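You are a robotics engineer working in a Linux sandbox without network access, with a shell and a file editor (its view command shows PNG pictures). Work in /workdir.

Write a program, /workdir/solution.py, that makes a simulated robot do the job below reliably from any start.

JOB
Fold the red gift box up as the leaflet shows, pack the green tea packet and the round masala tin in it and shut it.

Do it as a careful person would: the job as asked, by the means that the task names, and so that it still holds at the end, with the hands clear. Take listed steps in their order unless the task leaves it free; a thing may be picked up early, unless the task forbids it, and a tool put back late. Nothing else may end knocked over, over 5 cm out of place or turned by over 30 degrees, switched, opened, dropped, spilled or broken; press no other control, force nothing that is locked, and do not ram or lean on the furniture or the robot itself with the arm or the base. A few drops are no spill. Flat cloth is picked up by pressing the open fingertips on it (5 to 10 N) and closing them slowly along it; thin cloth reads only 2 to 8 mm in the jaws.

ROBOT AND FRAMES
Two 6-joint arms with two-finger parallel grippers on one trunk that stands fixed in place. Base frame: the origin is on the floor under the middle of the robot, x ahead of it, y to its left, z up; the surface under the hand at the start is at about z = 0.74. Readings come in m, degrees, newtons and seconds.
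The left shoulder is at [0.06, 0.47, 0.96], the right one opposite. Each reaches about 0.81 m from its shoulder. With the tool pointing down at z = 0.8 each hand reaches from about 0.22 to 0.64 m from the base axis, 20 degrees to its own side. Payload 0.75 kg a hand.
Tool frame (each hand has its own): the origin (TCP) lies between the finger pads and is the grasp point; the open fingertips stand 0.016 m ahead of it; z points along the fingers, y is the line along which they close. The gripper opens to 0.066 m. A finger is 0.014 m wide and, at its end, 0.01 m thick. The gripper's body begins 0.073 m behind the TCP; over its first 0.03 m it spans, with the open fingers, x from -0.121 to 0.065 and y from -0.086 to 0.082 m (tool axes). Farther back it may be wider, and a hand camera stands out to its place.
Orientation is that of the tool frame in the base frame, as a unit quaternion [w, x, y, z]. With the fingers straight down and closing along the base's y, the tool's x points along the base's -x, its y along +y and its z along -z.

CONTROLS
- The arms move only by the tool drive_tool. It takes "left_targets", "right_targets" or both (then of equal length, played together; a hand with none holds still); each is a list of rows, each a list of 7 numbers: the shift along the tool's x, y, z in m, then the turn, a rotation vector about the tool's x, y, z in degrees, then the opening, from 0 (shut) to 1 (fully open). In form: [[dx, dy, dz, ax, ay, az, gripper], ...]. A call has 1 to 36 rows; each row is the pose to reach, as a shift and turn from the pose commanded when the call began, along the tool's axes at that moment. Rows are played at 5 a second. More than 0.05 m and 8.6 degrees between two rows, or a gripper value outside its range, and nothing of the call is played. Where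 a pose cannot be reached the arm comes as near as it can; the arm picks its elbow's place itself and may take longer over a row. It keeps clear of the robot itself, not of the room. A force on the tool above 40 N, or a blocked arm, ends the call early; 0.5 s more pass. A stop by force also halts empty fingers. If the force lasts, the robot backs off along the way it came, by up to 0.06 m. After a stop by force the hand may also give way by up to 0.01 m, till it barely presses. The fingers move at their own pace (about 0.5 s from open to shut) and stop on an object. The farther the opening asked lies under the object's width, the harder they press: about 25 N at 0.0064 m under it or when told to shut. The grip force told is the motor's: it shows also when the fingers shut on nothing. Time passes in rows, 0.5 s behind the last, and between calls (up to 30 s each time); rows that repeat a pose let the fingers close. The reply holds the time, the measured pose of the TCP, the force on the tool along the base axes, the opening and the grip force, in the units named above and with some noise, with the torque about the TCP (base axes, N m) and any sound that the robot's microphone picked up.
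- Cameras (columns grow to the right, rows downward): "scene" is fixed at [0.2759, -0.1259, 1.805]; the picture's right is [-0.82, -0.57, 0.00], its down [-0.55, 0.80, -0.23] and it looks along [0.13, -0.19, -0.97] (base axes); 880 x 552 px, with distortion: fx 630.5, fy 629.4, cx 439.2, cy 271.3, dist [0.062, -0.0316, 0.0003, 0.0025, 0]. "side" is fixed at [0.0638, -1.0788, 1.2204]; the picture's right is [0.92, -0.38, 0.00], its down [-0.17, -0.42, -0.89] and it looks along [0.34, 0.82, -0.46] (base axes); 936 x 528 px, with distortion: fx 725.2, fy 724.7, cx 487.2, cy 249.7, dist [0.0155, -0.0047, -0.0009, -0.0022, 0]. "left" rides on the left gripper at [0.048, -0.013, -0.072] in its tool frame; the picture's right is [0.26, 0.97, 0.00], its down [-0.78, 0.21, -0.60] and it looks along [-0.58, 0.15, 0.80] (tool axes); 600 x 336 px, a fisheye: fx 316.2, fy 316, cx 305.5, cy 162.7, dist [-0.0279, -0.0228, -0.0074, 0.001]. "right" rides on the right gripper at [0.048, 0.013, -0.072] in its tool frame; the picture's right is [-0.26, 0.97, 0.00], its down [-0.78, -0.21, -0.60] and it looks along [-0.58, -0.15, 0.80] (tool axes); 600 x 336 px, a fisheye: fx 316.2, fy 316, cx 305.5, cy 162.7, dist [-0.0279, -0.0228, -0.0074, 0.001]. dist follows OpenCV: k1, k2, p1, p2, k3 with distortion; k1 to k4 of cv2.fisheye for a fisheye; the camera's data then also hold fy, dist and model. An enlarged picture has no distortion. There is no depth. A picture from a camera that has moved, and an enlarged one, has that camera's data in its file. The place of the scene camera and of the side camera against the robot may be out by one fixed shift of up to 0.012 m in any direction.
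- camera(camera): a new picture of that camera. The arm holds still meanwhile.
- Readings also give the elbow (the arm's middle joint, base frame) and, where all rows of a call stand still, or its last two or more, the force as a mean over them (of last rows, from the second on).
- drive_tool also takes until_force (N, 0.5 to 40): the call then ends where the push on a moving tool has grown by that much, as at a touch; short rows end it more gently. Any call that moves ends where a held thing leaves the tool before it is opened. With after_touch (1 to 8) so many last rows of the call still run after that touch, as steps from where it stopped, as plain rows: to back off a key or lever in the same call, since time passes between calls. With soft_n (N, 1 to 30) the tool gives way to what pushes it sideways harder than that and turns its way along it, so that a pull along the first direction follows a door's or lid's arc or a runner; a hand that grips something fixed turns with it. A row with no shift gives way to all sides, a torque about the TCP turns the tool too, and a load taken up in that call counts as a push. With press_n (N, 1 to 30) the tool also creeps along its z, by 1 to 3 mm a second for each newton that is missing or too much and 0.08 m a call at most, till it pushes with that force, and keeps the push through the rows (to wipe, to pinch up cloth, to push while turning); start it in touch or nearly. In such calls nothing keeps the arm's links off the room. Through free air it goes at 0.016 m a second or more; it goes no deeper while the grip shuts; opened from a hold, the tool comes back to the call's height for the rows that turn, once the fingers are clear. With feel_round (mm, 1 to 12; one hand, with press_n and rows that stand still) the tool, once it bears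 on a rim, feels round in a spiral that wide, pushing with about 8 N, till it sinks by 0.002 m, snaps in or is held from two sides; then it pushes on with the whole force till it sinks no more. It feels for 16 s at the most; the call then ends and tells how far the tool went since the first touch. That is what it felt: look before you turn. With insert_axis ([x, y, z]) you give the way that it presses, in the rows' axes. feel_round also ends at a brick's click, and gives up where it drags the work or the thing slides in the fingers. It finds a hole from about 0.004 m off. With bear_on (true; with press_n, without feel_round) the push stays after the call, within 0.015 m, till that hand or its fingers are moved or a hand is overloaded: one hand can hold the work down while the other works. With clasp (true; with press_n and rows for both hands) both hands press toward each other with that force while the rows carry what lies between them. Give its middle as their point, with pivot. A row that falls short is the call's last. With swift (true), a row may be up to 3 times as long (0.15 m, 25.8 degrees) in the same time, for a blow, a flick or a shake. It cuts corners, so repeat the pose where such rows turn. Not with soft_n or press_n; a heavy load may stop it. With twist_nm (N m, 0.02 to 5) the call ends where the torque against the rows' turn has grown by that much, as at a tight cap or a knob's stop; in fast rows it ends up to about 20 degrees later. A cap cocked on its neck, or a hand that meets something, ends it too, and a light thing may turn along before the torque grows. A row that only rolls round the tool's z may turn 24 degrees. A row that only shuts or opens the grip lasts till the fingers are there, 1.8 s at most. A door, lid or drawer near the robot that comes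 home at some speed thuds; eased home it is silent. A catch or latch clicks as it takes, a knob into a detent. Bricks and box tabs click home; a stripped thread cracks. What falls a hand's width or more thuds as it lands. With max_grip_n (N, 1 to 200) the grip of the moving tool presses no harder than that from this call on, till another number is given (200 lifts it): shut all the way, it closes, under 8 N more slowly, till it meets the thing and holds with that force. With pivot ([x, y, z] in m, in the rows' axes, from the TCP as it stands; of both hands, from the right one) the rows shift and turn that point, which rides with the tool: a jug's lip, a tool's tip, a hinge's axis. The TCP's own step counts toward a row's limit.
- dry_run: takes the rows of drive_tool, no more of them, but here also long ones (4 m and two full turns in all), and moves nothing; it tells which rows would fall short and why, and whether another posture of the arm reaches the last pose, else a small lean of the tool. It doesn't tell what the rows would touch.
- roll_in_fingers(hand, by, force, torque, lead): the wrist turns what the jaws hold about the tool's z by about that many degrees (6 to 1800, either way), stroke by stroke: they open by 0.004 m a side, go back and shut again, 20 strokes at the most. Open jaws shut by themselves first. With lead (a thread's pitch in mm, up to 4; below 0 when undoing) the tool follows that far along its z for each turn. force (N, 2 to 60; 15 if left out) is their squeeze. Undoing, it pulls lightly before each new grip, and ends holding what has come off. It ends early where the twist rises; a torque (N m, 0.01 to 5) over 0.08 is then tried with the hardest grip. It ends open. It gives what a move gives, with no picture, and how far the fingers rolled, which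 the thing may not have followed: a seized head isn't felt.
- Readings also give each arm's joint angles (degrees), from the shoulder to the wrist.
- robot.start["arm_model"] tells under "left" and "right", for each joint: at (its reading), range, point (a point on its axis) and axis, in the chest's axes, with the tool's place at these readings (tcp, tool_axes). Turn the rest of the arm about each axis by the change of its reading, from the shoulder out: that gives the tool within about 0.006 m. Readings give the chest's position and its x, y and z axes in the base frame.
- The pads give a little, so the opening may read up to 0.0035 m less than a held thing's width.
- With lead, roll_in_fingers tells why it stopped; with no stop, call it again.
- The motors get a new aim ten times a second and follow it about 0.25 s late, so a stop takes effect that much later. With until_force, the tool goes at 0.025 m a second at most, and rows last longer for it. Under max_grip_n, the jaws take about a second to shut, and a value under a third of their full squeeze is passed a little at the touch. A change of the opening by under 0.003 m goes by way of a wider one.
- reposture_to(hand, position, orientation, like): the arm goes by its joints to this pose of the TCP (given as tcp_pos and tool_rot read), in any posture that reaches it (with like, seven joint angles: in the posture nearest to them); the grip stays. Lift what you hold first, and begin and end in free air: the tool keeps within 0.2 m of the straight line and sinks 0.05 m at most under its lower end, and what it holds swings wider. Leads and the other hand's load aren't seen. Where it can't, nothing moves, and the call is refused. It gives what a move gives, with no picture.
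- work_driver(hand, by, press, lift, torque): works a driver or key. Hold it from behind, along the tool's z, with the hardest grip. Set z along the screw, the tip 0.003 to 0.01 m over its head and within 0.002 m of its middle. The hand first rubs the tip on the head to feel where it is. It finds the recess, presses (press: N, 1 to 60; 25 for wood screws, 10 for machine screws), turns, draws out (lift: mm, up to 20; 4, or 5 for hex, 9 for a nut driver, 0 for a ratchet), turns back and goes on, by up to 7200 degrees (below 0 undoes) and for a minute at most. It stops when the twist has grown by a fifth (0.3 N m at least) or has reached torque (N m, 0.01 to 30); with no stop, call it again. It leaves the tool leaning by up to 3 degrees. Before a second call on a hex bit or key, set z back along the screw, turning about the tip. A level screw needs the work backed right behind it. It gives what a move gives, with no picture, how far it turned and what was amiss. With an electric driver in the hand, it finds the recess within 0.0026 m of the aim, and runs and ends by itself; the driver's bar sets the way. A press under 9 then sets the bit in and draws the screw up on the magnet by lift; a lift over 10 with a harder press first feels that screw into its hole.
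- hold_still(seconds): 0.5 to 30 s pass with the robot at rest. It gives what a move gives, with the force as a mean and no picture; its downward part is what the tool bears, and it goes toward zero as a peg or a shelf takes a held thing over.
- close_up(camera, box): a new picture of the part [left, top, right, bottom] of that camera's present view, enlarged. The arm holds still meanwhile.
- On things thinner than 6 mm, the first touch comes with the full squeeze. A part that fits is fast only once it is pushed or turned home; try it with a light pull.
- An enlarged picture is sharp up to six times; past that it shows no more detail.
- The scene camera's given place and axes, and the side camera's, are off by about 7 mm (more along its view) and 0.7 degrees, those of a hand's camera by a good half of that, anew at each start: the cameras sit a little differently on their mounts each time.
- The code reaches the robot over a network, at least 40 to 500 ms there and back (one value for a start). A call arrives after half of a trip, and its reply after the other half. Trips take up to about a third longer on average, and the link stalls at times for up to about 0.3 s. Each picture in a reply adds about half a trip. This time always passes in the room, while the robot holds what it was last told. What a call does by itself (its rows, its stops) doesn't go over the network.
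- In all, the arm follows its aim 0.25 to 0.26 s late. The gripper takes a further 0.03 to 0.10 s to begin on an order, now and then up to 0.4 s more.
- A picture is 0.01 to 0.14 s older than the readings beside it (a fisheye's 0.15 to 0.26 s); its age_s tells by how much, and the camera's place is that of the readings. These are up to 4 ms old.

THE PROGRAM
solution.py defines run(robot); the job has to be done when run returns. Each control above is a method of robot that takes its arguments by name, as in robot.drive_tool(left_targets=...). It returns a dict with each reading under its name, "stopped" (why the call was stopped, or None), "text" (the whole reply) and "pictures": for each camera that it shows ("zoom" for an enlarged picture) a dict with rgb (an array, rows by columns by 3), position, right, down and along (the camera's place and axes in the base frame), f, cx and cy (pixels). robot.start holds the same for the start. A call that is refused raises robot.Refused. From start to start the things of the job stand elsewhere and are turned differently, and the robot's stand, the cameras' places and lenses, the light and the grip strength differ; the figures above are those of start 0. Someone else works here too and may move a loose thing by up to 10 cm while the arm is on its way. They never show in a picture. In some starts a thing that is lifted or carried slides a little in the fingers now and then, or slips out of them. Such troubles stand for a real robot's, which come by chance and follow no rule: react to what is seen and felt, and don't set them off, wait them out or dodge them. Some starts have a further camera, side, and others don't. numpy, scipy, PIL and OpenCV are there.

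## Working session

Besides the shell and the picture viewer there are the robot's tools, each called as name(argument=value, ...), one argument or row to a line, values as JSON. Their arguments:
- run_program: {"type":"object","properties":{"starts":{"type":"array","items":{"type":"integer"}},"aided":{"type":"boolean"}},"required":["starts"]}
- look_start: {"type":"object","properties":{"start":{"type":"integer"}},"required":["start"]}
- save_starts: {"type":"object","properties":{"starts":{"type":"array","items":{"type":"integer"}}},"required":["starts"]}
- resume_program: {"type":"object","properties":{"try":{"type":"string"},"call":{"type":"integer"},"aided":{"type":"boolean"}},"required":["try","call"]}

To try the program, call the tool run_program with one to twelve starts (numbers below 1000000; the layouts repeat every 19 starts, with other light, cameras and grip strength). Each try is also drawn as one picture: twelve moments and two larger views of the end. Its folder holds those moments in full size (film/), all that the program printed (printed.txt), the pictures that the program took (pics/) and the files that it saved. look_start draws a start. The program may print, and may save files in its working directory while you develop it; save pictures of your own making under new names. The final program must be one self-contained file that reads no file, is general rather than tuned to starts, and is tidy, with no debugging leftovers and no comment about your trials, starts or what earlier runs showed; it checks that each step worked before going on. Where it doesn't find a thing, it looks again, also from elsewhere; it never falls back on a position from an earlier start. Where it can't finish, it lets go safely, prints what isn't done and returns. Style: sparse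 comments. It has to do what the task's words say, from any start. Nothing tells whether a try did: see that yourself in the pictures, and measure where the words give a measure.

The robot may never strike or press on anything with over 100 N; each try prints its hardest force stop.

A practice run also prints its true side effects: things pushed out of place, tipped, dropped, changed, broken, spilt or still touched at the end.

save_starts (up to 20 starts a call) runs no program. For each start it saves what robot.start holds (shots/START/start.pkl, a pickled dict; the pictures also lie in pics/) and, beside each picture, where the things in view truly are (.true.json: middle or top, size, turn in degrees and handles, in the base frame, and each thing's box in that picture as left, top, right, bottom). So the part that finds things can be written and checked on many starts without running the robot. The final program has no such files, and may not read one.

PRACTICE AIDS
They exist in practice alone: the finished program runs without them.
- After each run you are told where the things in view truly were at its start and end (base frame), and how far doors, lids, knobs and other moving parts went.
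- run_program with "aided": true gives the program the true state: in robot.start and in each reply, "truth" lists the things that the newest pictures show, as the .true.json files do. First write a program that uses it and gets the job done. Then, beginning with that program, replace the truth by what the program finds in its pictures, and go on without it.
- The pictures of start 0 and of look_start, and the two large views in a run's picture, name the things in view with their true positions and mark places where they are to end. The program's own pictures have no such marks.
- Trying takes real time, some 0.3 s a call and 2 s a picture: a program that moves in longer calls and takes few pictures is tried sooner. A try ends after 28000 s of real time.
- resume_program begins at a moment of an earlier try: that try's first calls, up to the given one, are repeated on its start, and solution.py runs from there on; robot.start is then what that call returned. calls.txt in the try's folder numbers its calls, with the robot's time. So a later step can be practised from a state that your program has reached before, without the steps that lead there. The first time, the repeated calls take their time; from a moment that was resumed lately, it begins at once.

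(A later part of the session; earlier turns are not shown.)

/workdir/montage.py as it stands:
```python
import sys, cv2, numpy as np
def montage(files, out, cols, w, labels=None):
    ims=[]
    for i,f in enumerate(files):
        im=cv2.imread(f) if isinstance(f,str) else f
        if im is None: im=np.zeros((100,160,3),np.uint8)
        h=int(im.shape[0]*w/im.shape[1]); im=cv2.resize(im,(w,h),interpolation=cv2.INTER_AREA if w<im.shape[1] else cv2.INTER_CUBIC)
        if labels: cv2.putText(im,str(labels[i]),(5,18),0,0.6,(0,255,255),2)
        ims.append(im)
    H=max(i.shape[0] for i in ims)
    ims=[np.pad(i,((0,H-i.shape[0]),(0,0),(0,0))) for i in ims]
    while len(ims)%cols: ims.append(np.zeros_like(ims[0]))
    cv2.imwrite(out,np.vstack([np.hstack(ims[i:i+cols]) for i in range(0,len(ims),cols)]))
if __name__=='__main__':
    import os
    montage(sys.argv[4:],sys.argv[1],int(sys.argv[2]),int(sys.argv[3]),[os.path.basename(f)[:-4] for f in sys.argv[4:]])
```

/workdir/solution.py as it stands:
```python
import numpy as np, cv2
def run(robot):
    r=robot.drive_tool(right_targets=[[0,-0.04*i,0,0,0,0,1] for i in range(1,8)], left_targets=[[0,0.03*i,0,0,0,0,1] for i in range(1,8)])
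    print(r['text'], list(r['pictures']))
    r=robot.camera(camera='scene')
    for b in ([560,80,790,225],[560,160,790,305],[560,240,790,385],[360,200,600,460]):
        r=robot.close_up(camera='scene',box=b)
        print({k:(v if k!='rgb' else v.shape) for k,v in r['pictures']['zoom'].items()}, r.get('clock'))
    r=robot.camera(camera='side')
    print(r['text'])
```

run_program(
  starts=[4],
  aided=true,
)

```text
start 4: the program ran to its end; ended at 7 s after 7 calls; force stops 0; side effects: none; picture: runs/002_start4/film.png
truly, at the start (base frame, m): red gift box middle [0.424, -0.071, 0.747], turned -139.0 degrees; green tea packet middle [0.298, 0.289, 0.754], turned -87.0 degrees; red gift box inside top [0.426, -0.074, 0.748], turned -139.0 degrees; round masala tin middle [0.539, 0.296, 0.754], turned 106.0 degrees; red gift box right front ear middle [0.287, -0.078, 0.747], turned to -0.0 degrees (shut 90.0, open 0.0); red gift box left front ear middle [0.452, 0.063, 0.747], turned to -0.0 degrees (shut 90.0, open 0.0); red gift box right outer wall middle [0.336, -0.146, 0.747], turned to 0.0 degrees (shut 90.0, open 0.0); red gift box right wall top middle [0.312, -0.166, 0.747], turned to -0.0 degrees (shut 90.0, open 0.0); red gift box front wall middle [0.369, -0.007, 0.747], turned to 0.0 degrees (shut 90.0, open 0.0); red gift box right inner wall middle [0.289, -0.186, 0.747], turned to -0.0 degrees (shut 90.0, open 0.0); red gift box right back ear middle [0.396, -0.205, 0.747], turned to 0.0 degrees (shut 90.0, open 0.0); grey work board middle [0.453, -0.003, 0.743], turned -91.0 degrees; red gift box left wall top middle [0.535, 0.024, 0.747], turned to -0.0 degrees (shut 90.0, open 0.0); red gift box left outer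 wall middle [0.511, 0.004, 0.747], turned to 0.0 degrees (shut 90.0, open 0.0); red gift box left inner wall middle [0.558, 0.044, 0.747], turned to -0.0 degrees (shut 90.0, open 0.0); red gift box back wall middle [0.479, -0.136, 0.747], turned to -0.0 degrees (shut 90.0, open 0.0)
truly, at the end (base frame, m): red gift box middle [0.424, -0.071, 0.747], turned -139.0 degrees; green tea packet middle [0.298, 0.289, 0.754], turned -87.0 degrees; red gift box inside top [0.426, -0.074, 0.748], turned -139.0 degrees; round masala tin middle [0.539, 0.296, 0.754], turned 106.0 degrees; red gift box right inner wall middle [0.289, -0.186, 0.747], turned to -0.0 degrees (shut 90.0, open 0.0); red gift box right wall top middle [0.312, -0.166, 0.747], turned to -0.0 degrees (shut 90.0, open 0.0); red gift box right back ear middle [0.396, -0.205, 0.747], turned to 0.0 degrees (shut 90.0, open 0.0); red gift box right lid wing middle [0.459, -0.265, 0.747], turned to 0.0 degrees (shut 90.0, open 0.0); red gift box right outer wall middle [0.336, -0.146, 0.747], turned to 0.0 degrees (shut 90.0, open 0.0); red gift box right front ear middle [0.287, -0.078, 0.747], turned to -0.0 degrees (shut 90.0, open 0.0); red gift box back wall middle [0.479, -0.136, 0.747], turned to -0.0 degrees (shut 90.0, open 0.0); red gift box lid middle [0.533, -0.199, 0.747], turned to -0.0 degrees (shut 90.0, open 0.0)
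truly, parts that move: red gift box right front ear turns from 90 (shut) to 0 (open) degrees: -0 at the start, -0 to -0 on the way, -0 at the end; red gift box left front ear turns from 90 (shut) to 0 (open) degrees: -0 at the start, -0 to -0 on the way, -0 at the end; red gift box right outer wall turns from 90 (shut) to 0 (open) degrees: 0 at the start, 0 to 0 on the way, 0 at the end; red gift box right wall top turns from 90 (shut) to 0 (open) degrees: -0 at the start, -0 to -0 on the way, -0 at the end; red gift box front wall turns from 90 (shut) to 0 (open) degrees: 0 at the start, 0 to 0 on the way, 0 at the end; red gift box right inner wall turns from 90 (shut) to 0 (open) degrees: -0 at the start, -0 to -0 on the way, -0 at the end; red gift box right back ear turns from 90 (shut) to 0 (open) degrees: 0 at the start, 0 to 0 on the way, 0 at the end; red gift box left wall top turns from 90 (shut) to 0 (open) degrees: -0 at the start, -0 to -0 on the way, -0 at the end
clock: 2.2
left_tcp_pos: [0.3552, 0.4303, 1.0271]
left_tool_rot: [-0.011, 0.0, 1.0, 0.002]
left_ft_force: [6.8, -0.9, 1.8]
left_wrist_torque: [-0.05, 0.09, 0.07]
left_grip_width: 0.0659
left_grip_force: 0.0
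left_joint angles: [7.7, -10.3, 0.0, 107.8, -0.1, 83.8, 7.7]
left_elbow: [0.0646, 0.4684, 1.2667]
right_tcp_pos: [0.282, -0.346, 1.0807]
right_tool_rot: [-0.004, -0.002, 1.0, -0.002]
right_ft_force: [4.0, 2.7, 2.5]
right_wrist_torque: [0.0, -0.07, -0.08]
right_grip_width: 0.0659
right_grip_force: 0.0
right_joint angles: [29.2, -19.5, 0.0, 106.0, 0.0, 93.9, 29.0]
right_elbow: [0.0226, -0.4905, 1.2635]
left joints allow a turn about the tool's z of: [180.0, -160.0]
right joints allow a turn about the tool's z of: [140.0, -200.0]
chest position: [0.0001, 0.0001, 0.96]
chest axes: [[1.0, 0.0, 0.0], [0.0, 1.0, 0.0], [0.0, 0.0, 1.0]] []
{'position': array([ 0.3852, -0.0656,  1.82  ]), 'right': array([ 0.9744, -0.225 ,  0.    ]), 'down': array([-0.224 , -0.9698, -0.0971]), 'along': array([ 0.0218,  0.0946, -0.9953]), 'f': 2139.5, 'cx': -437.8, 'cy': 720.9, 'age_s': 0.052, 'rgb': (548, 880, 3)} None
{'position': array([ 0.3852, -0.0656,  1.82  ]), 'right': array([ 0.9744, -0.225 ,  0.    ]), 'down': array([-0.224 , -0.9698, -0.0971]), 'along': array([ 0.0218,  0.0946, -0.9953]), 'f': 2138.3, 'cx': -438.3, 'cy': 420.6, 'age_s': 0.095, 'rgb': (548, 880, 3)} None
{'position': array([ 0.3852, -0.0656,  1.82  ]), 'right': array([ 0.9744, -0.225 ,  0.    ]), 'down': array([-0.224 , -0.9698, -0.0971]), 'along': array([ 0.0218,  0.0946, -0.9953]), 'f': 2138.3, 'cx': -438.5, 'cy': 118.6, 'age_s': 0.101, 'rgb': (548, 880, 3)} None
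{'position': array([ 0.3852, -0.0656,  1.82  ]), 'right': array([ 0.9744, -0.225 ,  0.    ]), 'down': array([-0.224 , -0.9698, -0.0971]), 'along': array([ 0.0218,  0.0946, -0.9953]), 'f': 1192.5, 'cx': 354.8, 'cy': 150.9, 'age_s': 0.087, 'rgb': (548, 880, 3)} None
taken
```

```bash
cd /workdir; ls -R runs/002_start4; cat runs/002_start4/calls.txt; python3 -c "
import cv2,glob,numpy as np
fs=sorted(glob.glob('runs/002_start4/pics/*zoom*.png')); print(fs)
ims=[cv2.rotate(cv2.imread(f),cv2.ROTATE_90_COUNTERCLOCKWISE) for f in fs[:3]]
im=np.hstack([ims[0][:,:302],ims[1][:,:302],ims[2]])
cv2.imwrite('v/a.png',cv2.resize(im,None,fx=1.5,fy=1.5,interpolation=cv2.INTER_CUBIC))
"
```

```text
runs/002_start4:
calls.txt
film
film.png
pics
printed.txt
solution.py

runs/002_start4/film:
00_0s.png
01_0s.png
02_0s.png
03_3s.png
04_3s.png
05_3s.png
06_3s.png
07_3s.png
08_3s.png
09_7s.png
10_7s.png
11_7s.png

runs/002_start4/pics:
000_left.json
000_left.png
000_right.json
000_right.png
000_scene.json
000_scene.png
000_side.json
000_side.png
002_scene.json
002_scene.png
003_zoom.json
003_zoom.png
004_zoom.json
004_zoom.png
005_zoom.json
005_zoom.png
006_zoom.json
006_zoom.png
007_side.json
007_side.png
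1 2.2 s drive_tool
2 2.8 s camera
3 3.5 s close_up
4 4.2 s close_up
5 4.9 s close_up
6 5.6 s close_up
7 6.3 s camera
['runs/002_start4/pics/003_zoom.png', 'runs/002_start4/pics/004_zoom.png', 'runs/002_start4/pics/005_zoom.png', 'runs/002_start4/pics/006_zoom.png']
```

View /workdir/v/a.png

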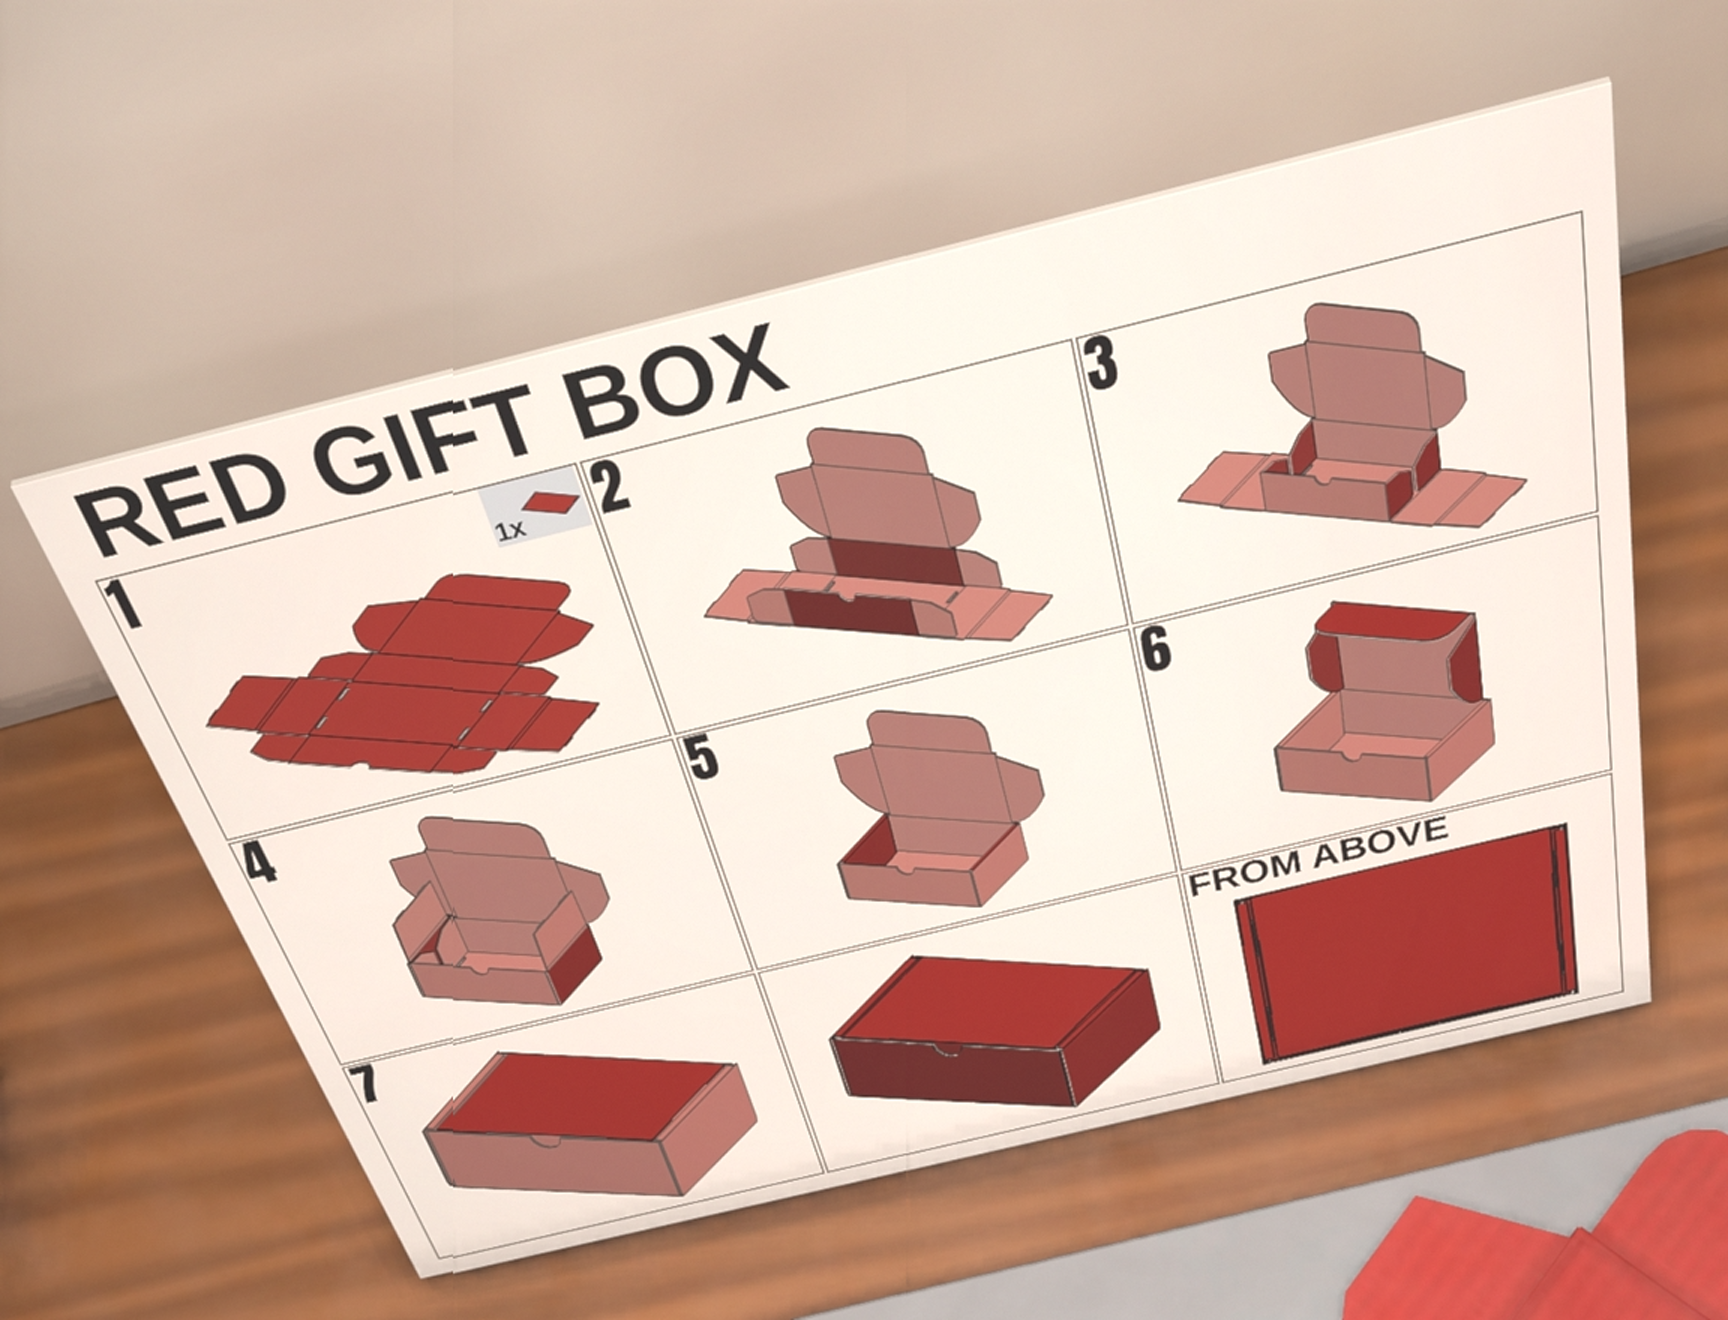

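```bash
cd /workdir; python3 - <<'E'
import json,glob,pickle,numpy as np,collections
A=collections.defaultdict(list)
for i in range(19):
    T={}
    for f in glob.glob(f'shots/{i}/pics/*.true.json'):
        for t in json.load(open(f))['things']: T[t['name']]=t
    b=T['red gift box']; c=np.array(b['centre']); y=np.radians(b['yaw'])
    R=np.array([[np.cos(y),-np.sin(y),0],[np.sin(y),np.cos(y),0],[0,0,1]])
    for n,t in T.items():
        if 'pivot' in t:
            h=t.get('handles',[c])[0]
            A[n].append(np.r_[(np.array(t['centre'])-c)@R*1000,(np.array(t['pivot'])-c)@R*1000,np.array(t['axis'])@R,(np.array(h)-c)@R*1000,t['shut_open']])
    if 'red gift box inside' in T: A['inside'].append((np.array(T['red gift box inside']['top'])-c)@R*1000)
np.set_printoptions(precision=1,suppress=True,linewidth=200)
for n,v in sorted(A.items()): print(n[-18:].ljust(18),len(v),np.mean(v,0))
E
```

```text
inside             19 [-0.1  3.9  1. ]
gift box back wall 19 [ 0.2 85.1  0.  -0.  56.   0.   1.  -0.   0.   0.   0.   0.  90.   0. ]
ift box front wall 17 [ -0.2 -84.7   0.   -0.1 -56.    0.   -1.    0.    0.    0.    0.    0.   90.    0. ]
 box left back ear 14 [-107.9   83.4    0.   -83.3   85.7    0.     0.     1.     0.  -127.3   79.4    0.    90.     0. ]
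box left front ear 14 [-108.1  -83.2    0.   -83.3  -85.5    0.     0.     1.     0.  -127.4  -79.6    0.    90.     0. ]
ox left inner wall 13 [-177.1    0.1    0.  -148.8    0.1    0.     0.     1.     0.  -198.1    0.1    0.    90.     0. ]
 box left lid wing 6 [ -98.7  170.8    0.   -77.2  168.2    0.     0.     1.     0.  -119.1  182.3    0.    90.     0. ]
ox left outer wall 19 [-115.     0.1    0.   -85.9    0.1    0.     0.     1.     0.     0.     0.     0.    90.     0. ]
 box left wall top 14 [-146.2    0.     0.  -143.9    0.     0.     0.     1.     0.     0.     0.     0.    90.     0. ]
red gift box lid   9 [  0.3 169.    0.    0.3 114.    0.    1.   -0.    0.    0.    0.    0.   90.    0. ]
box right back ear 15 [108.2  83.3   0.   83.4  85.6   0.   -0.   -1.    0.  127.4  79.6   0.   90.    0. ]
ox right front ear 17 [108.1 -83.4   0.   83.3 -85.4   0.   -0.   -1.    0.  127.4 -79.4   0.   90.    0. ]
x right inner wall 10 [177.1  -0.2   0.  148.6  -0.3   0.   -0.   -1.    0.  197.9  -0.2   0.   90.    0. ]
box right lid wing 6 [ 99.7 170.    0.   78.1 167.5   0.   -0.   -1.    0.  120.2 181.5   0.   90.    0. ]
x right outer wall 18 [115.    0.    0.   85.9  -0.    0.   -0.   -1.    0.    0.    0.    0.   90.    0. ]
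box right wall top 16 [146.2  -0.2   0.  143.9  -0.1   0.   -0.   -1.    0.    0.    0.    0.   90.    0. ]
gift box tuck flap 2 [  1.7 249.1   0.    1.5 223.3   0.    1.   -0.    0.    2.1 267.7   0.   90.    0. ]
```

View /workdir/runs/002_start4/pics/006_zoom.png

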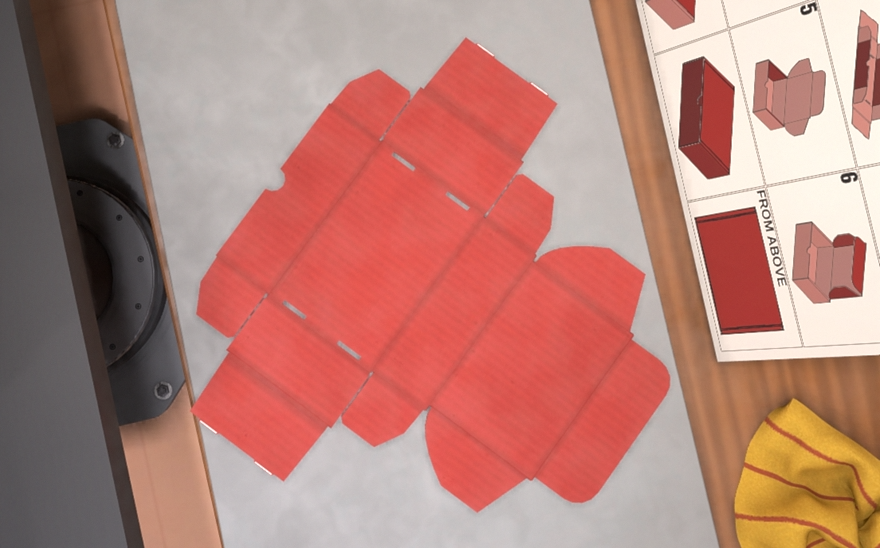

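View /workdir/runs/002_start4/film.png

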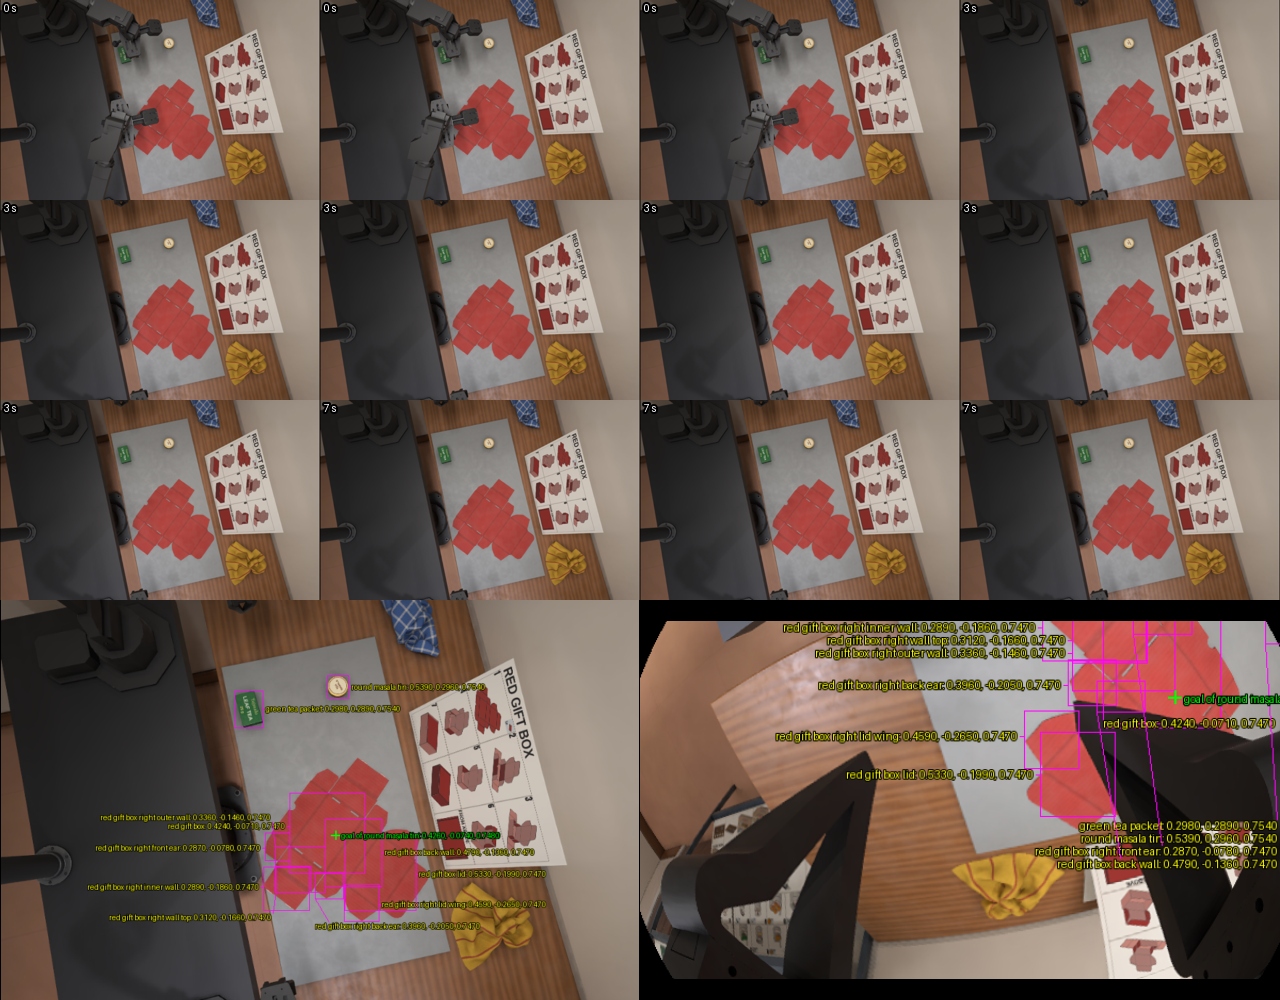

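```bash
cd /workdir
cat > lib0.py <<'E'
import numpy as np, cv2, time
from scipy.spatial.transform import Rotation as Rot
np.set_printoptions(precision=4,suppress=True,linewidth=200)
def quat(q): return Rot.from_quat([q[1],q[2],q[3],q[0]]).as_matrix()
def rv(R): return Rot.from_matrix(R).as_rotvec()
def rot(axis,deg): 
    a=np.array(axis,float); return Rot.from_rotvec(a/np.linalg.norm(a)*np.radians(deg)).as_matrix()
def unit(v): v=np.array(v,float); return v/np.linalg.norm(v)
def frame(z,y):
    z=unit(z); y=np.array(y,float); y=unit(y-z*(y@z)); return np.c_[np.cross(y,z),y,z]
DOWN=np.diag([-1.,1,-1]); Z=np.array([0,0,1.]); X=np.array([1.,0,0]); Y=np.array([0,1.,0])
class Bot:
    def __init__(s,robot):
        s.r=robot; s.last=robot.start; s.cmd={}; s.g={}
        for h in ('left','right'):
            s.cmd[h]=s.pose(h); s.g[h]=float(np.clip(s.last[h+'_grip_width']/0.066,0,1))
    def pose(s,h): return np.array(s.last[h+'_tcp_pos']),quat(s.last[h+'_tool_rot'])
    def force(s,h): return np.array(s.last[h+'_ft_force'])
    def path(s,h,way,v,w):
        p0,R0=s.cmd[h]; g0=s.g[h]; out=[]
        for p,R,g in way:
            p=p0 if p is None else np.array(p,float); R=R0 if R is None else R; g=g0 if g is None else g
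            r=rv(R0.T@R); n=int(np.ceil(max(np.linalg.norm(p-p0)/v,np.degrees(np.linalg.norm(r))/w,1)-1e-6))
            for i in range(1,n+1): out.append((p0+(p-p0)*i/n,R0@Rot.from_rotvec(r*i/n).as_matrix(),g0+(g-g0)*i/n))
            p0,R0,g0=p,R,g
        return out
    def go(s,v=0.04,w=8,**k):
        P={h:s.path(h,k.pop(h),v,w) for h in ('left','right') if h in k}
        n=max(map(len,P.values()))
        for h in P: P[h]+=[P[h][-1]]*(n-len(P[h]))
        i=0
        while i<n:
            m=36
            for h in P:
                for j,(p,R,g) in enumerate(P[h][i:i+36]):
                    if np.linalg.norm(rv(s.cmd[h][1].T@R))>2.8: m=min(m,j); break
            a={}
            for h in P:
                p0,R0=s.cmd[h]
                a[h+'_targets']=[[*map(float,R0.T@(p-p0)),*map(float,np.degrees(rv(R0.T@R))),float(np.clip(g,0,1))] for p,R,g in P[h][i:i+m]]
            s.last=s.r.drive_tool(**a,**k)
            for h in P:
                p,R,g=P[h][min(i+m,n)-1]; s.cmd[h]=(p,R); s.g[h]=g
            if s.last['stopped']:
                print('  STOP',s.last['stopped'])
                for h in P: s.cmd[h]=s.pose(h)
                break
            i+=m
        return s.last
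    def show(s,h,tag=''):
        p,R=s.pose(h); pc,Rc=s.cmd[h]
        print(tag,h[0],'t',s.last['clock'],'p',p,'err',np.round((p-pc)*1000,1),'rot',np.round(np.degrees(rv(R@Rc.T)),1),'F',s.force(h),'w',s.last[h+'_grip_width'],s.last[h+'_grip_force'],extra(s.last['text']))
    def zoom(s,cam,p,half):
        c=s.r.start['pictures'][cam] if 'pictures' in s.r.start and cam in s.r.start['pictures'] else CAMS[cam]
        d=np.array(p)-c['position']; z=d@c['along']; u=c['cx']+c['f']*(d@c['right'])/z; v=c['cy']+c['f']*(d@c['down'])/z
        H,W=c['rgb'].shape[:2]; a=half*c['f']/z; b=a*H/W
        u=np.clip(u,a,W-a); v=np.clip(v,b,H-b)
        return s.r.close_up(camera=cam,box=[int(u-a),int(v-b),int(u+a),int(v+b)])
def extra(t):
    return ' | '.join(l for l in t.split('\n') if not l.startswith(('clock','left_','right_','chest','left joints','right joints')))
def angles(r):
    T={t['name'].replace('red gift box','').strip():t for t in r['truth']}
    s=' '.join(''.join(w[0] for w in n.split())+'=%.0f'%t['now'] for n,t in sorted(T.items()) if 'now' in t)
    if '' in T: s+=' box %s yaw %s tilt %s'%(T['']['centre'],T['']['yaw'],T['']['tilt'])
    return s
E
cat > e1.py <<'E'
def run(robot):
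    b=Bot(robot)
    print(type(robot.start['truth']), str(robot.start['truth'])[:300])
    P=np.array([0.42,-0.42,0.86])
    b.go(right=[(P+[0,0,.1],DOWN,0),(P,DOWN,0)]); b.show('right')
    c=robot.start['pictures']['side']; d=P-c['position']; yaw=np.degrees(np.arctan2(d[1],d[0])); print(yaw)
    for a,g in ((yaw,0),(yaw,1),(yaw-90,1),(yaw-90,0)):
        b.go(right=[(P,rot(Z,a)@DOWN,g),(None,None,None),(None,None,None)]); b.show('right')
        b.zoom('side',P+[0,0,0.04],0.13)
        if g==0: b.zoom('side',P,0.05)
    robot.camera(camera='right')
    for d in ([0,0,.01],[0,0,.01],[0,0,-.01],[0,0,-.01],[.005,0,0],[.005,0,0],[-.005,0,0],[-.005,0,0],[0,.005,0],[0,.005,0],[0,-.005,0],[0,-.005,0]):
        b.go(right=[(b.cmd['right'][0]+d,None,None)]); b.show('right',str(d))
    b.last=robot.hold_still(seconds=2); b.show('right')
    b.go(right=[([0.42,-0.42,0.79],DOWN,0)]); b.show('right')
    for z in np.arange(0.78,0.735,-0.005):
        b.go(right=[([0.42,-0.42,z],DOWN,0),(None,None,None)]); b.show('right','%.3f'%z)
    b.zoom('side',[0.42,-0.42,0.76],0.06)
    b.go(right=[([0.42,-0.42,0.79],DOWN,0)]); b.show('right')
    r=b.go(right=[([0.42,-0.42,0.73],DOWN,0)],v=0.004,until_force=4); print(r['text'])
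    b.go(right=[(None,None,None)]*3); b.show('right')
    b.go(right=[(b.cmd['right'][0]+[0,0,0.05],None,None)]); b.show('right')
E
cat lib0.py e1.py > solution.py
```

```text
(no output)
```

run_program(
  starts=[14],
  aided=true,
)

```text
start 14: the program ran to its end; ended at 59 s after 41 calls; force stops 2, the hardest at 50 N; side effects: none; picture: runs/003_start14/film.png
truly, at the start (base frame, m): red gift box middle [0.383, -0.117, 0.747], turned -90.0 degrees; green tea packet middle [0.533, 0.209, 0.754], turned -119.0 degrees; red gift box inside top [0.387, -0.117, 0.748], turned -90.0 degrees; round masala tin middle [0.321, 0.224, 0.754], turned -46.0 degrees; red gift box right outer wall middle [0.383, -0.232, 0.747], turned to 0.0 degrees (shut 90.0, open 0.0); red gift box front wall middle [0.298, -0.117, 0.747], turned to 0.0 degrees (shut 90.0, open 0.0); grey work board middle [0.456, -0.117, 0.743], turned -90.0 degrees; red gift box back wall middle [0.468, -0.117, 0.747], turned to -0.0 degrees (shut 90.0, open 0.0); red gift box right wall top middle [0.383, -0.263, 0.747], turned to -0.0 degrees (shut 90.0, open 0.0); red gift box right front ear middle [0.3, -0.225, 0.747], turned to -0.0 degrees (shut 90.0, open 0.0); red gift box right back ear middle [0.467, -0.225, 0.747], turned to 0.0 degrees (shut 90.0, open 0.0); red gift box right inner wall middle [0.383, -0.294, 0.747], turned to -0.0 degrees (shut 90.0, open 0.0); red gift box left outer wall middle [0.383, -0.002, 0.747], turned to 0.0 degrees (shut 90.0, open 0.0); red gift box left front ear middle [0.299, -0.009, 0.747], turned to -0.0 degrees (shut 90.0, open 0.0); red gift box left back ear middle [0.466, -0.009, 0.747], turned to 0.0 degrees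 (shut 90.0, open 0.0); red gift box lid middle [0.552, -0.117, 0.747], turned to -0.0 degrees (shut 90.0, open 0.0)
truly, at the end (base frame, m): red gift box middle [0.385, -0.117, 0.747], turned -90.0 degrees; green tea packet middle [0.534, 0.21, 0.754], turned -119.0 degrees; red gift box inside top [0.389, -0.117, 0.748], turned -90.0 degrees; round masala tin middle [0.322, 0.224, 0.754], turned -46.0 degrees; red gift box right inner wall middle [0.385, -0.294, 0.747], turned to 0.0 degrees (shut 90.0, open 0.0); red gift box right wall top middle [0.385, -0.263, 0.747], turned to 0.0 degrees (shut 90.0, open 0.0); red gift box right outer wall middle [0.385, -0.232, 0.747], turned to -0.0 degrees (shut 90.0, open 0.0); red gift box right back ear middle [0.468, -0.225, 0.747], turned to 0.0 degrees (shut 90.0, open 0.0); red gift box right front ear middle [0.302, -0.225, 0.747], turned to -0.0 degrees (shut 90.0, open 0.0); red gift box right lid wing middle [0.556, -0.215, 0.747], turned to 0.0 degrees (shut 90.0, open 0.0); grey work board middle [0.458, -0.117, 0.743], turned -90.0 degrees; red gift box back wall middle [0.47, -0.117, 0.747], turned to -0.0 degrees (shut 90.0, open 0.0); red gift box left inner wall middle [0.384, 0.06, 0.747], turned to 0.0 degrees (shut 90.0, open 0.0); red gift box front wall middle [0.3, -0.117, 0.747], turned to 0.0 degrees (shut 90.0, open 0.0); red gift box left wall top middle [0.384, 0.029, 0.747], turned to 0.0 degrees (shut 90.0, open 0.0); red gift box lid middle [0.553, -0.116, 0.747], turned to 0.0 degrees (shut 90.0, open 0.0)
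truly, parts that move: red gift box right outer wall turns from 90 (shut) to 0 (open) degrees: 0 at the start, 0 to 0 on the way, -0 at the end; red gift box front wall turns from 90 (shut) to 0 (open) degrees: 0 at the start, 0 to 0 on the way, 0 at the end; red gift box back wall turns from 90 (shut) to 0 (open) degrees: -0 at the start, -0 to -0 on the way, -0 at the end; red gift box right wall top turns from 90 (shut) to 0 (open) degrees: -0 at the start, -0 to -0 on the way, 0 at the end; red gift box right front ear turns from 90 (shut) to 0 (open) degrees: -0 at the start, -0 to -0 on the way, -0 at the end; red gift box right back ear turns from 90 (shut) to 0 (open) degrees: 0 at the start, 0 to 0 on the way, 0 at the end; red gift box right inner wall turns from 90 (shut) to 0 (open) degrees: -0 at the start, -0 to -0 on the way, 0 at the end; red gift box left outer wall turns from 90 (shut) to 0 (open) degrees: 0 at the start, 0 to 0 on the way, 0 at the end
nd): the force on the tool passed its limit at 46 N (the readings are from after the stop); the commanded pose is now the measured one
0.740 r t 49.3 p [ 0.4263 -0.4147  0.7616] err [0. 0. 0.] rot [0. 0. 0.] F [-5.3 -0.9 18. ] w 0.0 0.0 stops so far: 1, the hardest at 46 N | stopped in row 2 (right hand): the force on the tool passed its limit at 46 N (the readings are from after the stop); the commanded pose is now the measured one
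  STOP stopped in row 2 (right hand): the force on the tool passed its limit at 50 N (the readings are from after the stop); the commanded pose is now the measured one
0.735 r t 50.7 p [ 0.4256 -0.4152  0.7616] err [0. 0. 0.] rot [0. 0. 0.] F [-1.7  0.6  4.5] w 0.0 0.1 stops so far: 2, the hardest at 50 N | stopped in row 2 (right hand): the force on the tool passed its limit at 50 N (the readings are from after the stop); the commanded pose is now the measured one
 r t 52.6 p [ 0.4197 -0.4184  0.7853] err [-0.3  1.6 -4.7] rot [0.  0.3 0.5] F [ 2.9  1.  -2.2] w 0.0 0.0 stops so far: 2, the hardest at 50 N
  STOP stopped in row 10 (right hand): the force on the tool changed by as much as was asked; the commanded pose now lies on the row's line, as far along as the tool got
clock: 55.6
left_tcp_pos: [0.3174, 0.1567, 1.0472]
left_tool_rot: [-0.005, 0.002, 1.0, 0.008]
left_ft_force: [-0.2, -0.5, 0.2]
left_wrist_torque: [-0.01, 0.0, 0.01]
left_grip_width: 0.066
left_grip_force: 0.1
left_joint angles: [50.6, 9.7, 0.0, 80.1, 0.0, 91.3, 50.4]
left_elbow: [0.1291, 0.3848, 1.2499]
right_tcp_pos: [0.4238, -0.418, 0.7616]
right_tool_rot: [0.007, -0.003, 1.0, 0.0]
right_ft_force: [0.6, 0.6, 2.1]
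right_wrist_torque: [0.08, -0.05, 0.02]
right_grip_width: 0.0
right_grip_force: 0.1
right_joint angles: [8.2, 26.3, 0.0, 117.1, -0.1, 35.8, 7.9]
right_elbow: [0.2472, -0.4452, 1.2033]
right joints allow a turn about the tool's z of: [160.0, -180.0]
chest position: [-0.0001, 0.0001, 0.9601]
chest axes: [[1.0, 0.0, 0.0001], [0.0, 1.0, -0.0001], [-0.0001, 0.0001, 1.0]]
stops so far: 2, the hardest at 50 N
stopped in row 10 (right hand): the force on the tool changed by as much as was asked; the commanded pose now lies on the row's line, as far along as the tool got
 r t 57.2 p [ 0.4238 -0.4181  0.7617] err [ 0.  -0.1  0.1] rot [-0.   0.1 -0. ] F [-0.2 -0.8  0.4] w 0.0 0.1 stops so far: 2, the hardest at 50 N
 r t 58.6 p [ 0.4188 -0.419   0.8049] err [-5.  -1.  -6.7] rot [-0.2  1.1  0.1] F [-2.4  0.5 -2.9] w 0.0 0.1 stops so far: 2, the hardest at 50 N
```

```bash
cd /workdir; cut -c1-200 runs/003_start14/printed.txt | head -32; python3 montage.py v/a.png 3 620 runs/003_start14/pics/0*zoom.png runs/003_start14/pics/0[1-9]*right.png
```

```text
<class 'list'> [{'name': 'red gift box', 'centre': [0.383, -0.117, 0.747], 'size': [0.171, 0.112, 0.002], 'yaw': -90.0, 'tilt': 0, 'foot_top_z': [0.746, 0.748]}, {'name': 'green tea packet', 'centre':
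 r t 2.8 p [ 0.4223 -0.4166  0.8645] err [2.3 3.4 4.5] rot [ 0.8 -0.6  0. ] F [2.3 0.7 2.5] w 0.0 19.4 
76.01308918502981
 r t 6.2 p [ 0.4216 -0.4164  0.8613] err [1.6 3.6 1.3] rot [ 0.9 -0.4 -0.2] F [2.9 1.6 1.4] w 0.0 19.7 
 r t 9.5 p [ 0.4204 -0.4171  0.8611] err [0.4 2.9 1.1] rot [ 0.7 -0.2 -0.2] F [1.7 0.4 0.1] w 0.0658 0.0 
 r t 14.0 p [ 0.4195 -0.4168  0.8607] err [-0.5  3.2  0.7] rot [0.7 0.  0.4] F [-1.9 -0.2  1.4] w 0.0658 0.0 
 r t 16.8 p [ 0.4196 -0.4161  0.8606] err [-0.4  3.9  0.6] rot [0.9 0.1 0.3] F [0.4 0.7 1.5] w 0.0 19.4 
[0, 0, 0.01] r t 19.9 p [ 0.4151 -0.4167  0.8631] err [-4.9  3.3 -6.9] rot [0.8 1.3 0.3] F [-1.   0.3 -3.7] w 0.0 19.5 
[0, 0, 0.01] r t 21.1 p [ 0.4155 -0.4167  0.8727] err [-4.5  3.3 -7.3] rot [0.8 1.3 0.3] F [-0.8 -0.1 -4.8] w 0.0 19.8 
[0, 0, -0.01] r t 22.2 p [ 0.4213 -0.4159  0.873 ] err [1.3 4.1 3. ] rot [ 1.  -0.4  0.3] F [1.9 0.8 2.2] w 0.0 19.4 
[0, 0, -0.01] r t 23.4 p [ 0.4221 -0.416   0.864 ] err [2.1 4.  4. ] rot [ 1.1 -0.6  0.2] F [1.3 1.1 2.8] w 0.0 19.4 
[0.005, 0, 0] r t 24.6 p [ 0.422  -0.4159  0.8591] err [-3.   4.1 -0.9] rot [0.9 0.1 0.3] F [-6.1  0.2  0.3] w 0.0 19.2 
[0.005, 0, 0] r t 25.8 p [ 0.4272 -0.4153  0.8599] err [-2.8  4.7 -0.1] rot [0.9 0.1 0.3] F [-7.4  0.1  0. ] w 0.0 19.9 
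[-0.005, 0, 0] r t 26.9 p [ 0.4267 -0.4157  0.8592] err [ 1.7  4.3 -0.8] rot [0.9 0.1 0.3] F [ 4.2  1.5 -0.6] w 0.0 19.6 
[-0.005, 0, 0] r t 28.1 p [ 0.4204 -0.4165  0.8571] err [ 0.4  3.5 -2.9] rot [1.  0.6 0.3] F [ 5.9  1.6 -2.1] w 0.0 19.7 
[0, 0.005, 0] r t 29.4 p [ 0.4201 -0.4145  0.8574] err [ 0.1  0.5 -2.6] rot [ 0.9  0.5 -0.1] F [ 3.9  0.2 -1.4] w 0.0 19.7 
[0, 0.005, 0] r t 30.5 p [ 0.4191 -0.4083  0.8572] err [-0.9  1.7 -2.8] rot [ 0.8  0.5 -0. ] F [ 1.5 -1.  -1.9] w 0.0 19.8 
[0, -0.005, 0] r t 31.7 p [ 0.4192 -0.4094  0.8573] err [-0.8  5.6 -2.7] rot [0.8 0.5 0.1] F [ 3.   1.4 -2.2] w 0.0 19.7 
[0, -0.005, 0] r t 32.8 p [ 0.42   -0.4144  0.8573] err [ 0.   5.6 -2.7] rot [ 0.7  0.4 -0. ] F [ 4.1  1.9 -0.8] w 0.0 19.5 
 r t 35.8 p [ 0.4198 -0.4148  0.8573] err [-0.2  5.2 -2.7] rot [0.7 0.4 0.1] F [ 3.4  0.8 -1. ] w 0.0 19.5 
 r t 37.1 p [ 0.4234 -0.4146  0.7941] err [3.4 5.4 4.1] rot [ 0.8 -0.6 -0.2] F [1.  0.4 1.5] w 0.0 19.5 
0.780 r t 38.5 p [ 0.4237 -0.4147  0.7835] err [3.7 5.3 3.5] rot [ 0.8 -0.6 -0.1] F [0.8 0.1 2.6] w 0.0 19.4 
0.775 r t 39.9 p [ 0.4239 -0.4146  0.7777] err [3.9 5.4 2.7] rot [ 0.8 -0.5 -0.1] F [1.1 0.3 2.4] w 0.0 19.5 
0.770 r t 41.2 p [ 0.4243 -0.4145  0.7735] err [4.3 5.5 3.5] rot [ 0.8 -0.6 -0.1] F [1.4 0.5 2. ] w 0.0 19.5 
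0.765 r t 42.5 p [ 0.4238 -0.4147  0.7683] err [3.8 5.3 3.3] rot [ 0.8 -0.6 -0.1] F [1.6 0.5 2.4] w 0.0 19.6 
0.760 r t 43.9 p [ 0.4236 -0.415   0.7631] err [3.6 5.  3.1] rot [ 0.8 -0.5 -0.1] F [ 2.  -0.8  2.2] w 0.0 19.5 
0.755 r t 45.3 p [ 0.4234 -0.4149  0.7617] err [3.4 5.1 6.7] rot [ 0.8 -0.6 -0.1] F [-2.5 -1.1 13.1] w 0.0 20.0 
0.750 r t 46.6 p [ 0.4236 -0.415   0.7615] err [ 3.6  5.  11.5] rot [ 0.8 -0.6 -0.1] F [-7.7 -2.2 24.7] w 0.0 20.2 
0.745 r t 48.0 p [ 0.4238 -0.415   0.7614] err [ 3.8  5.  16.4] rot [ 0.8 -0.7 -0.1] F [-12.4  -3.2  36.9] w 0.0 19.9 
  STOP stopped in row 2 (right hand): the force on the tool passed its limit at 46 N (the readings are from after the stop); the commanded pose is now the measured one
0.740 r t 49.3 p [ 0.4263 -0.4147  0.7616] err [0. 0. 0.] rot [0. 0. 0.] F [-5.3 -0.9 18. ] w 0.0 0.0 stops so far: 1, the hardest at 46 N | stopped in row 2 (right hand): the force on the tool passed
  STOP stopped in row 2 (right hand): the force on the tool passed its limit at 50 N (the readings are from after the stop); the commanded pose is now the measured one
```

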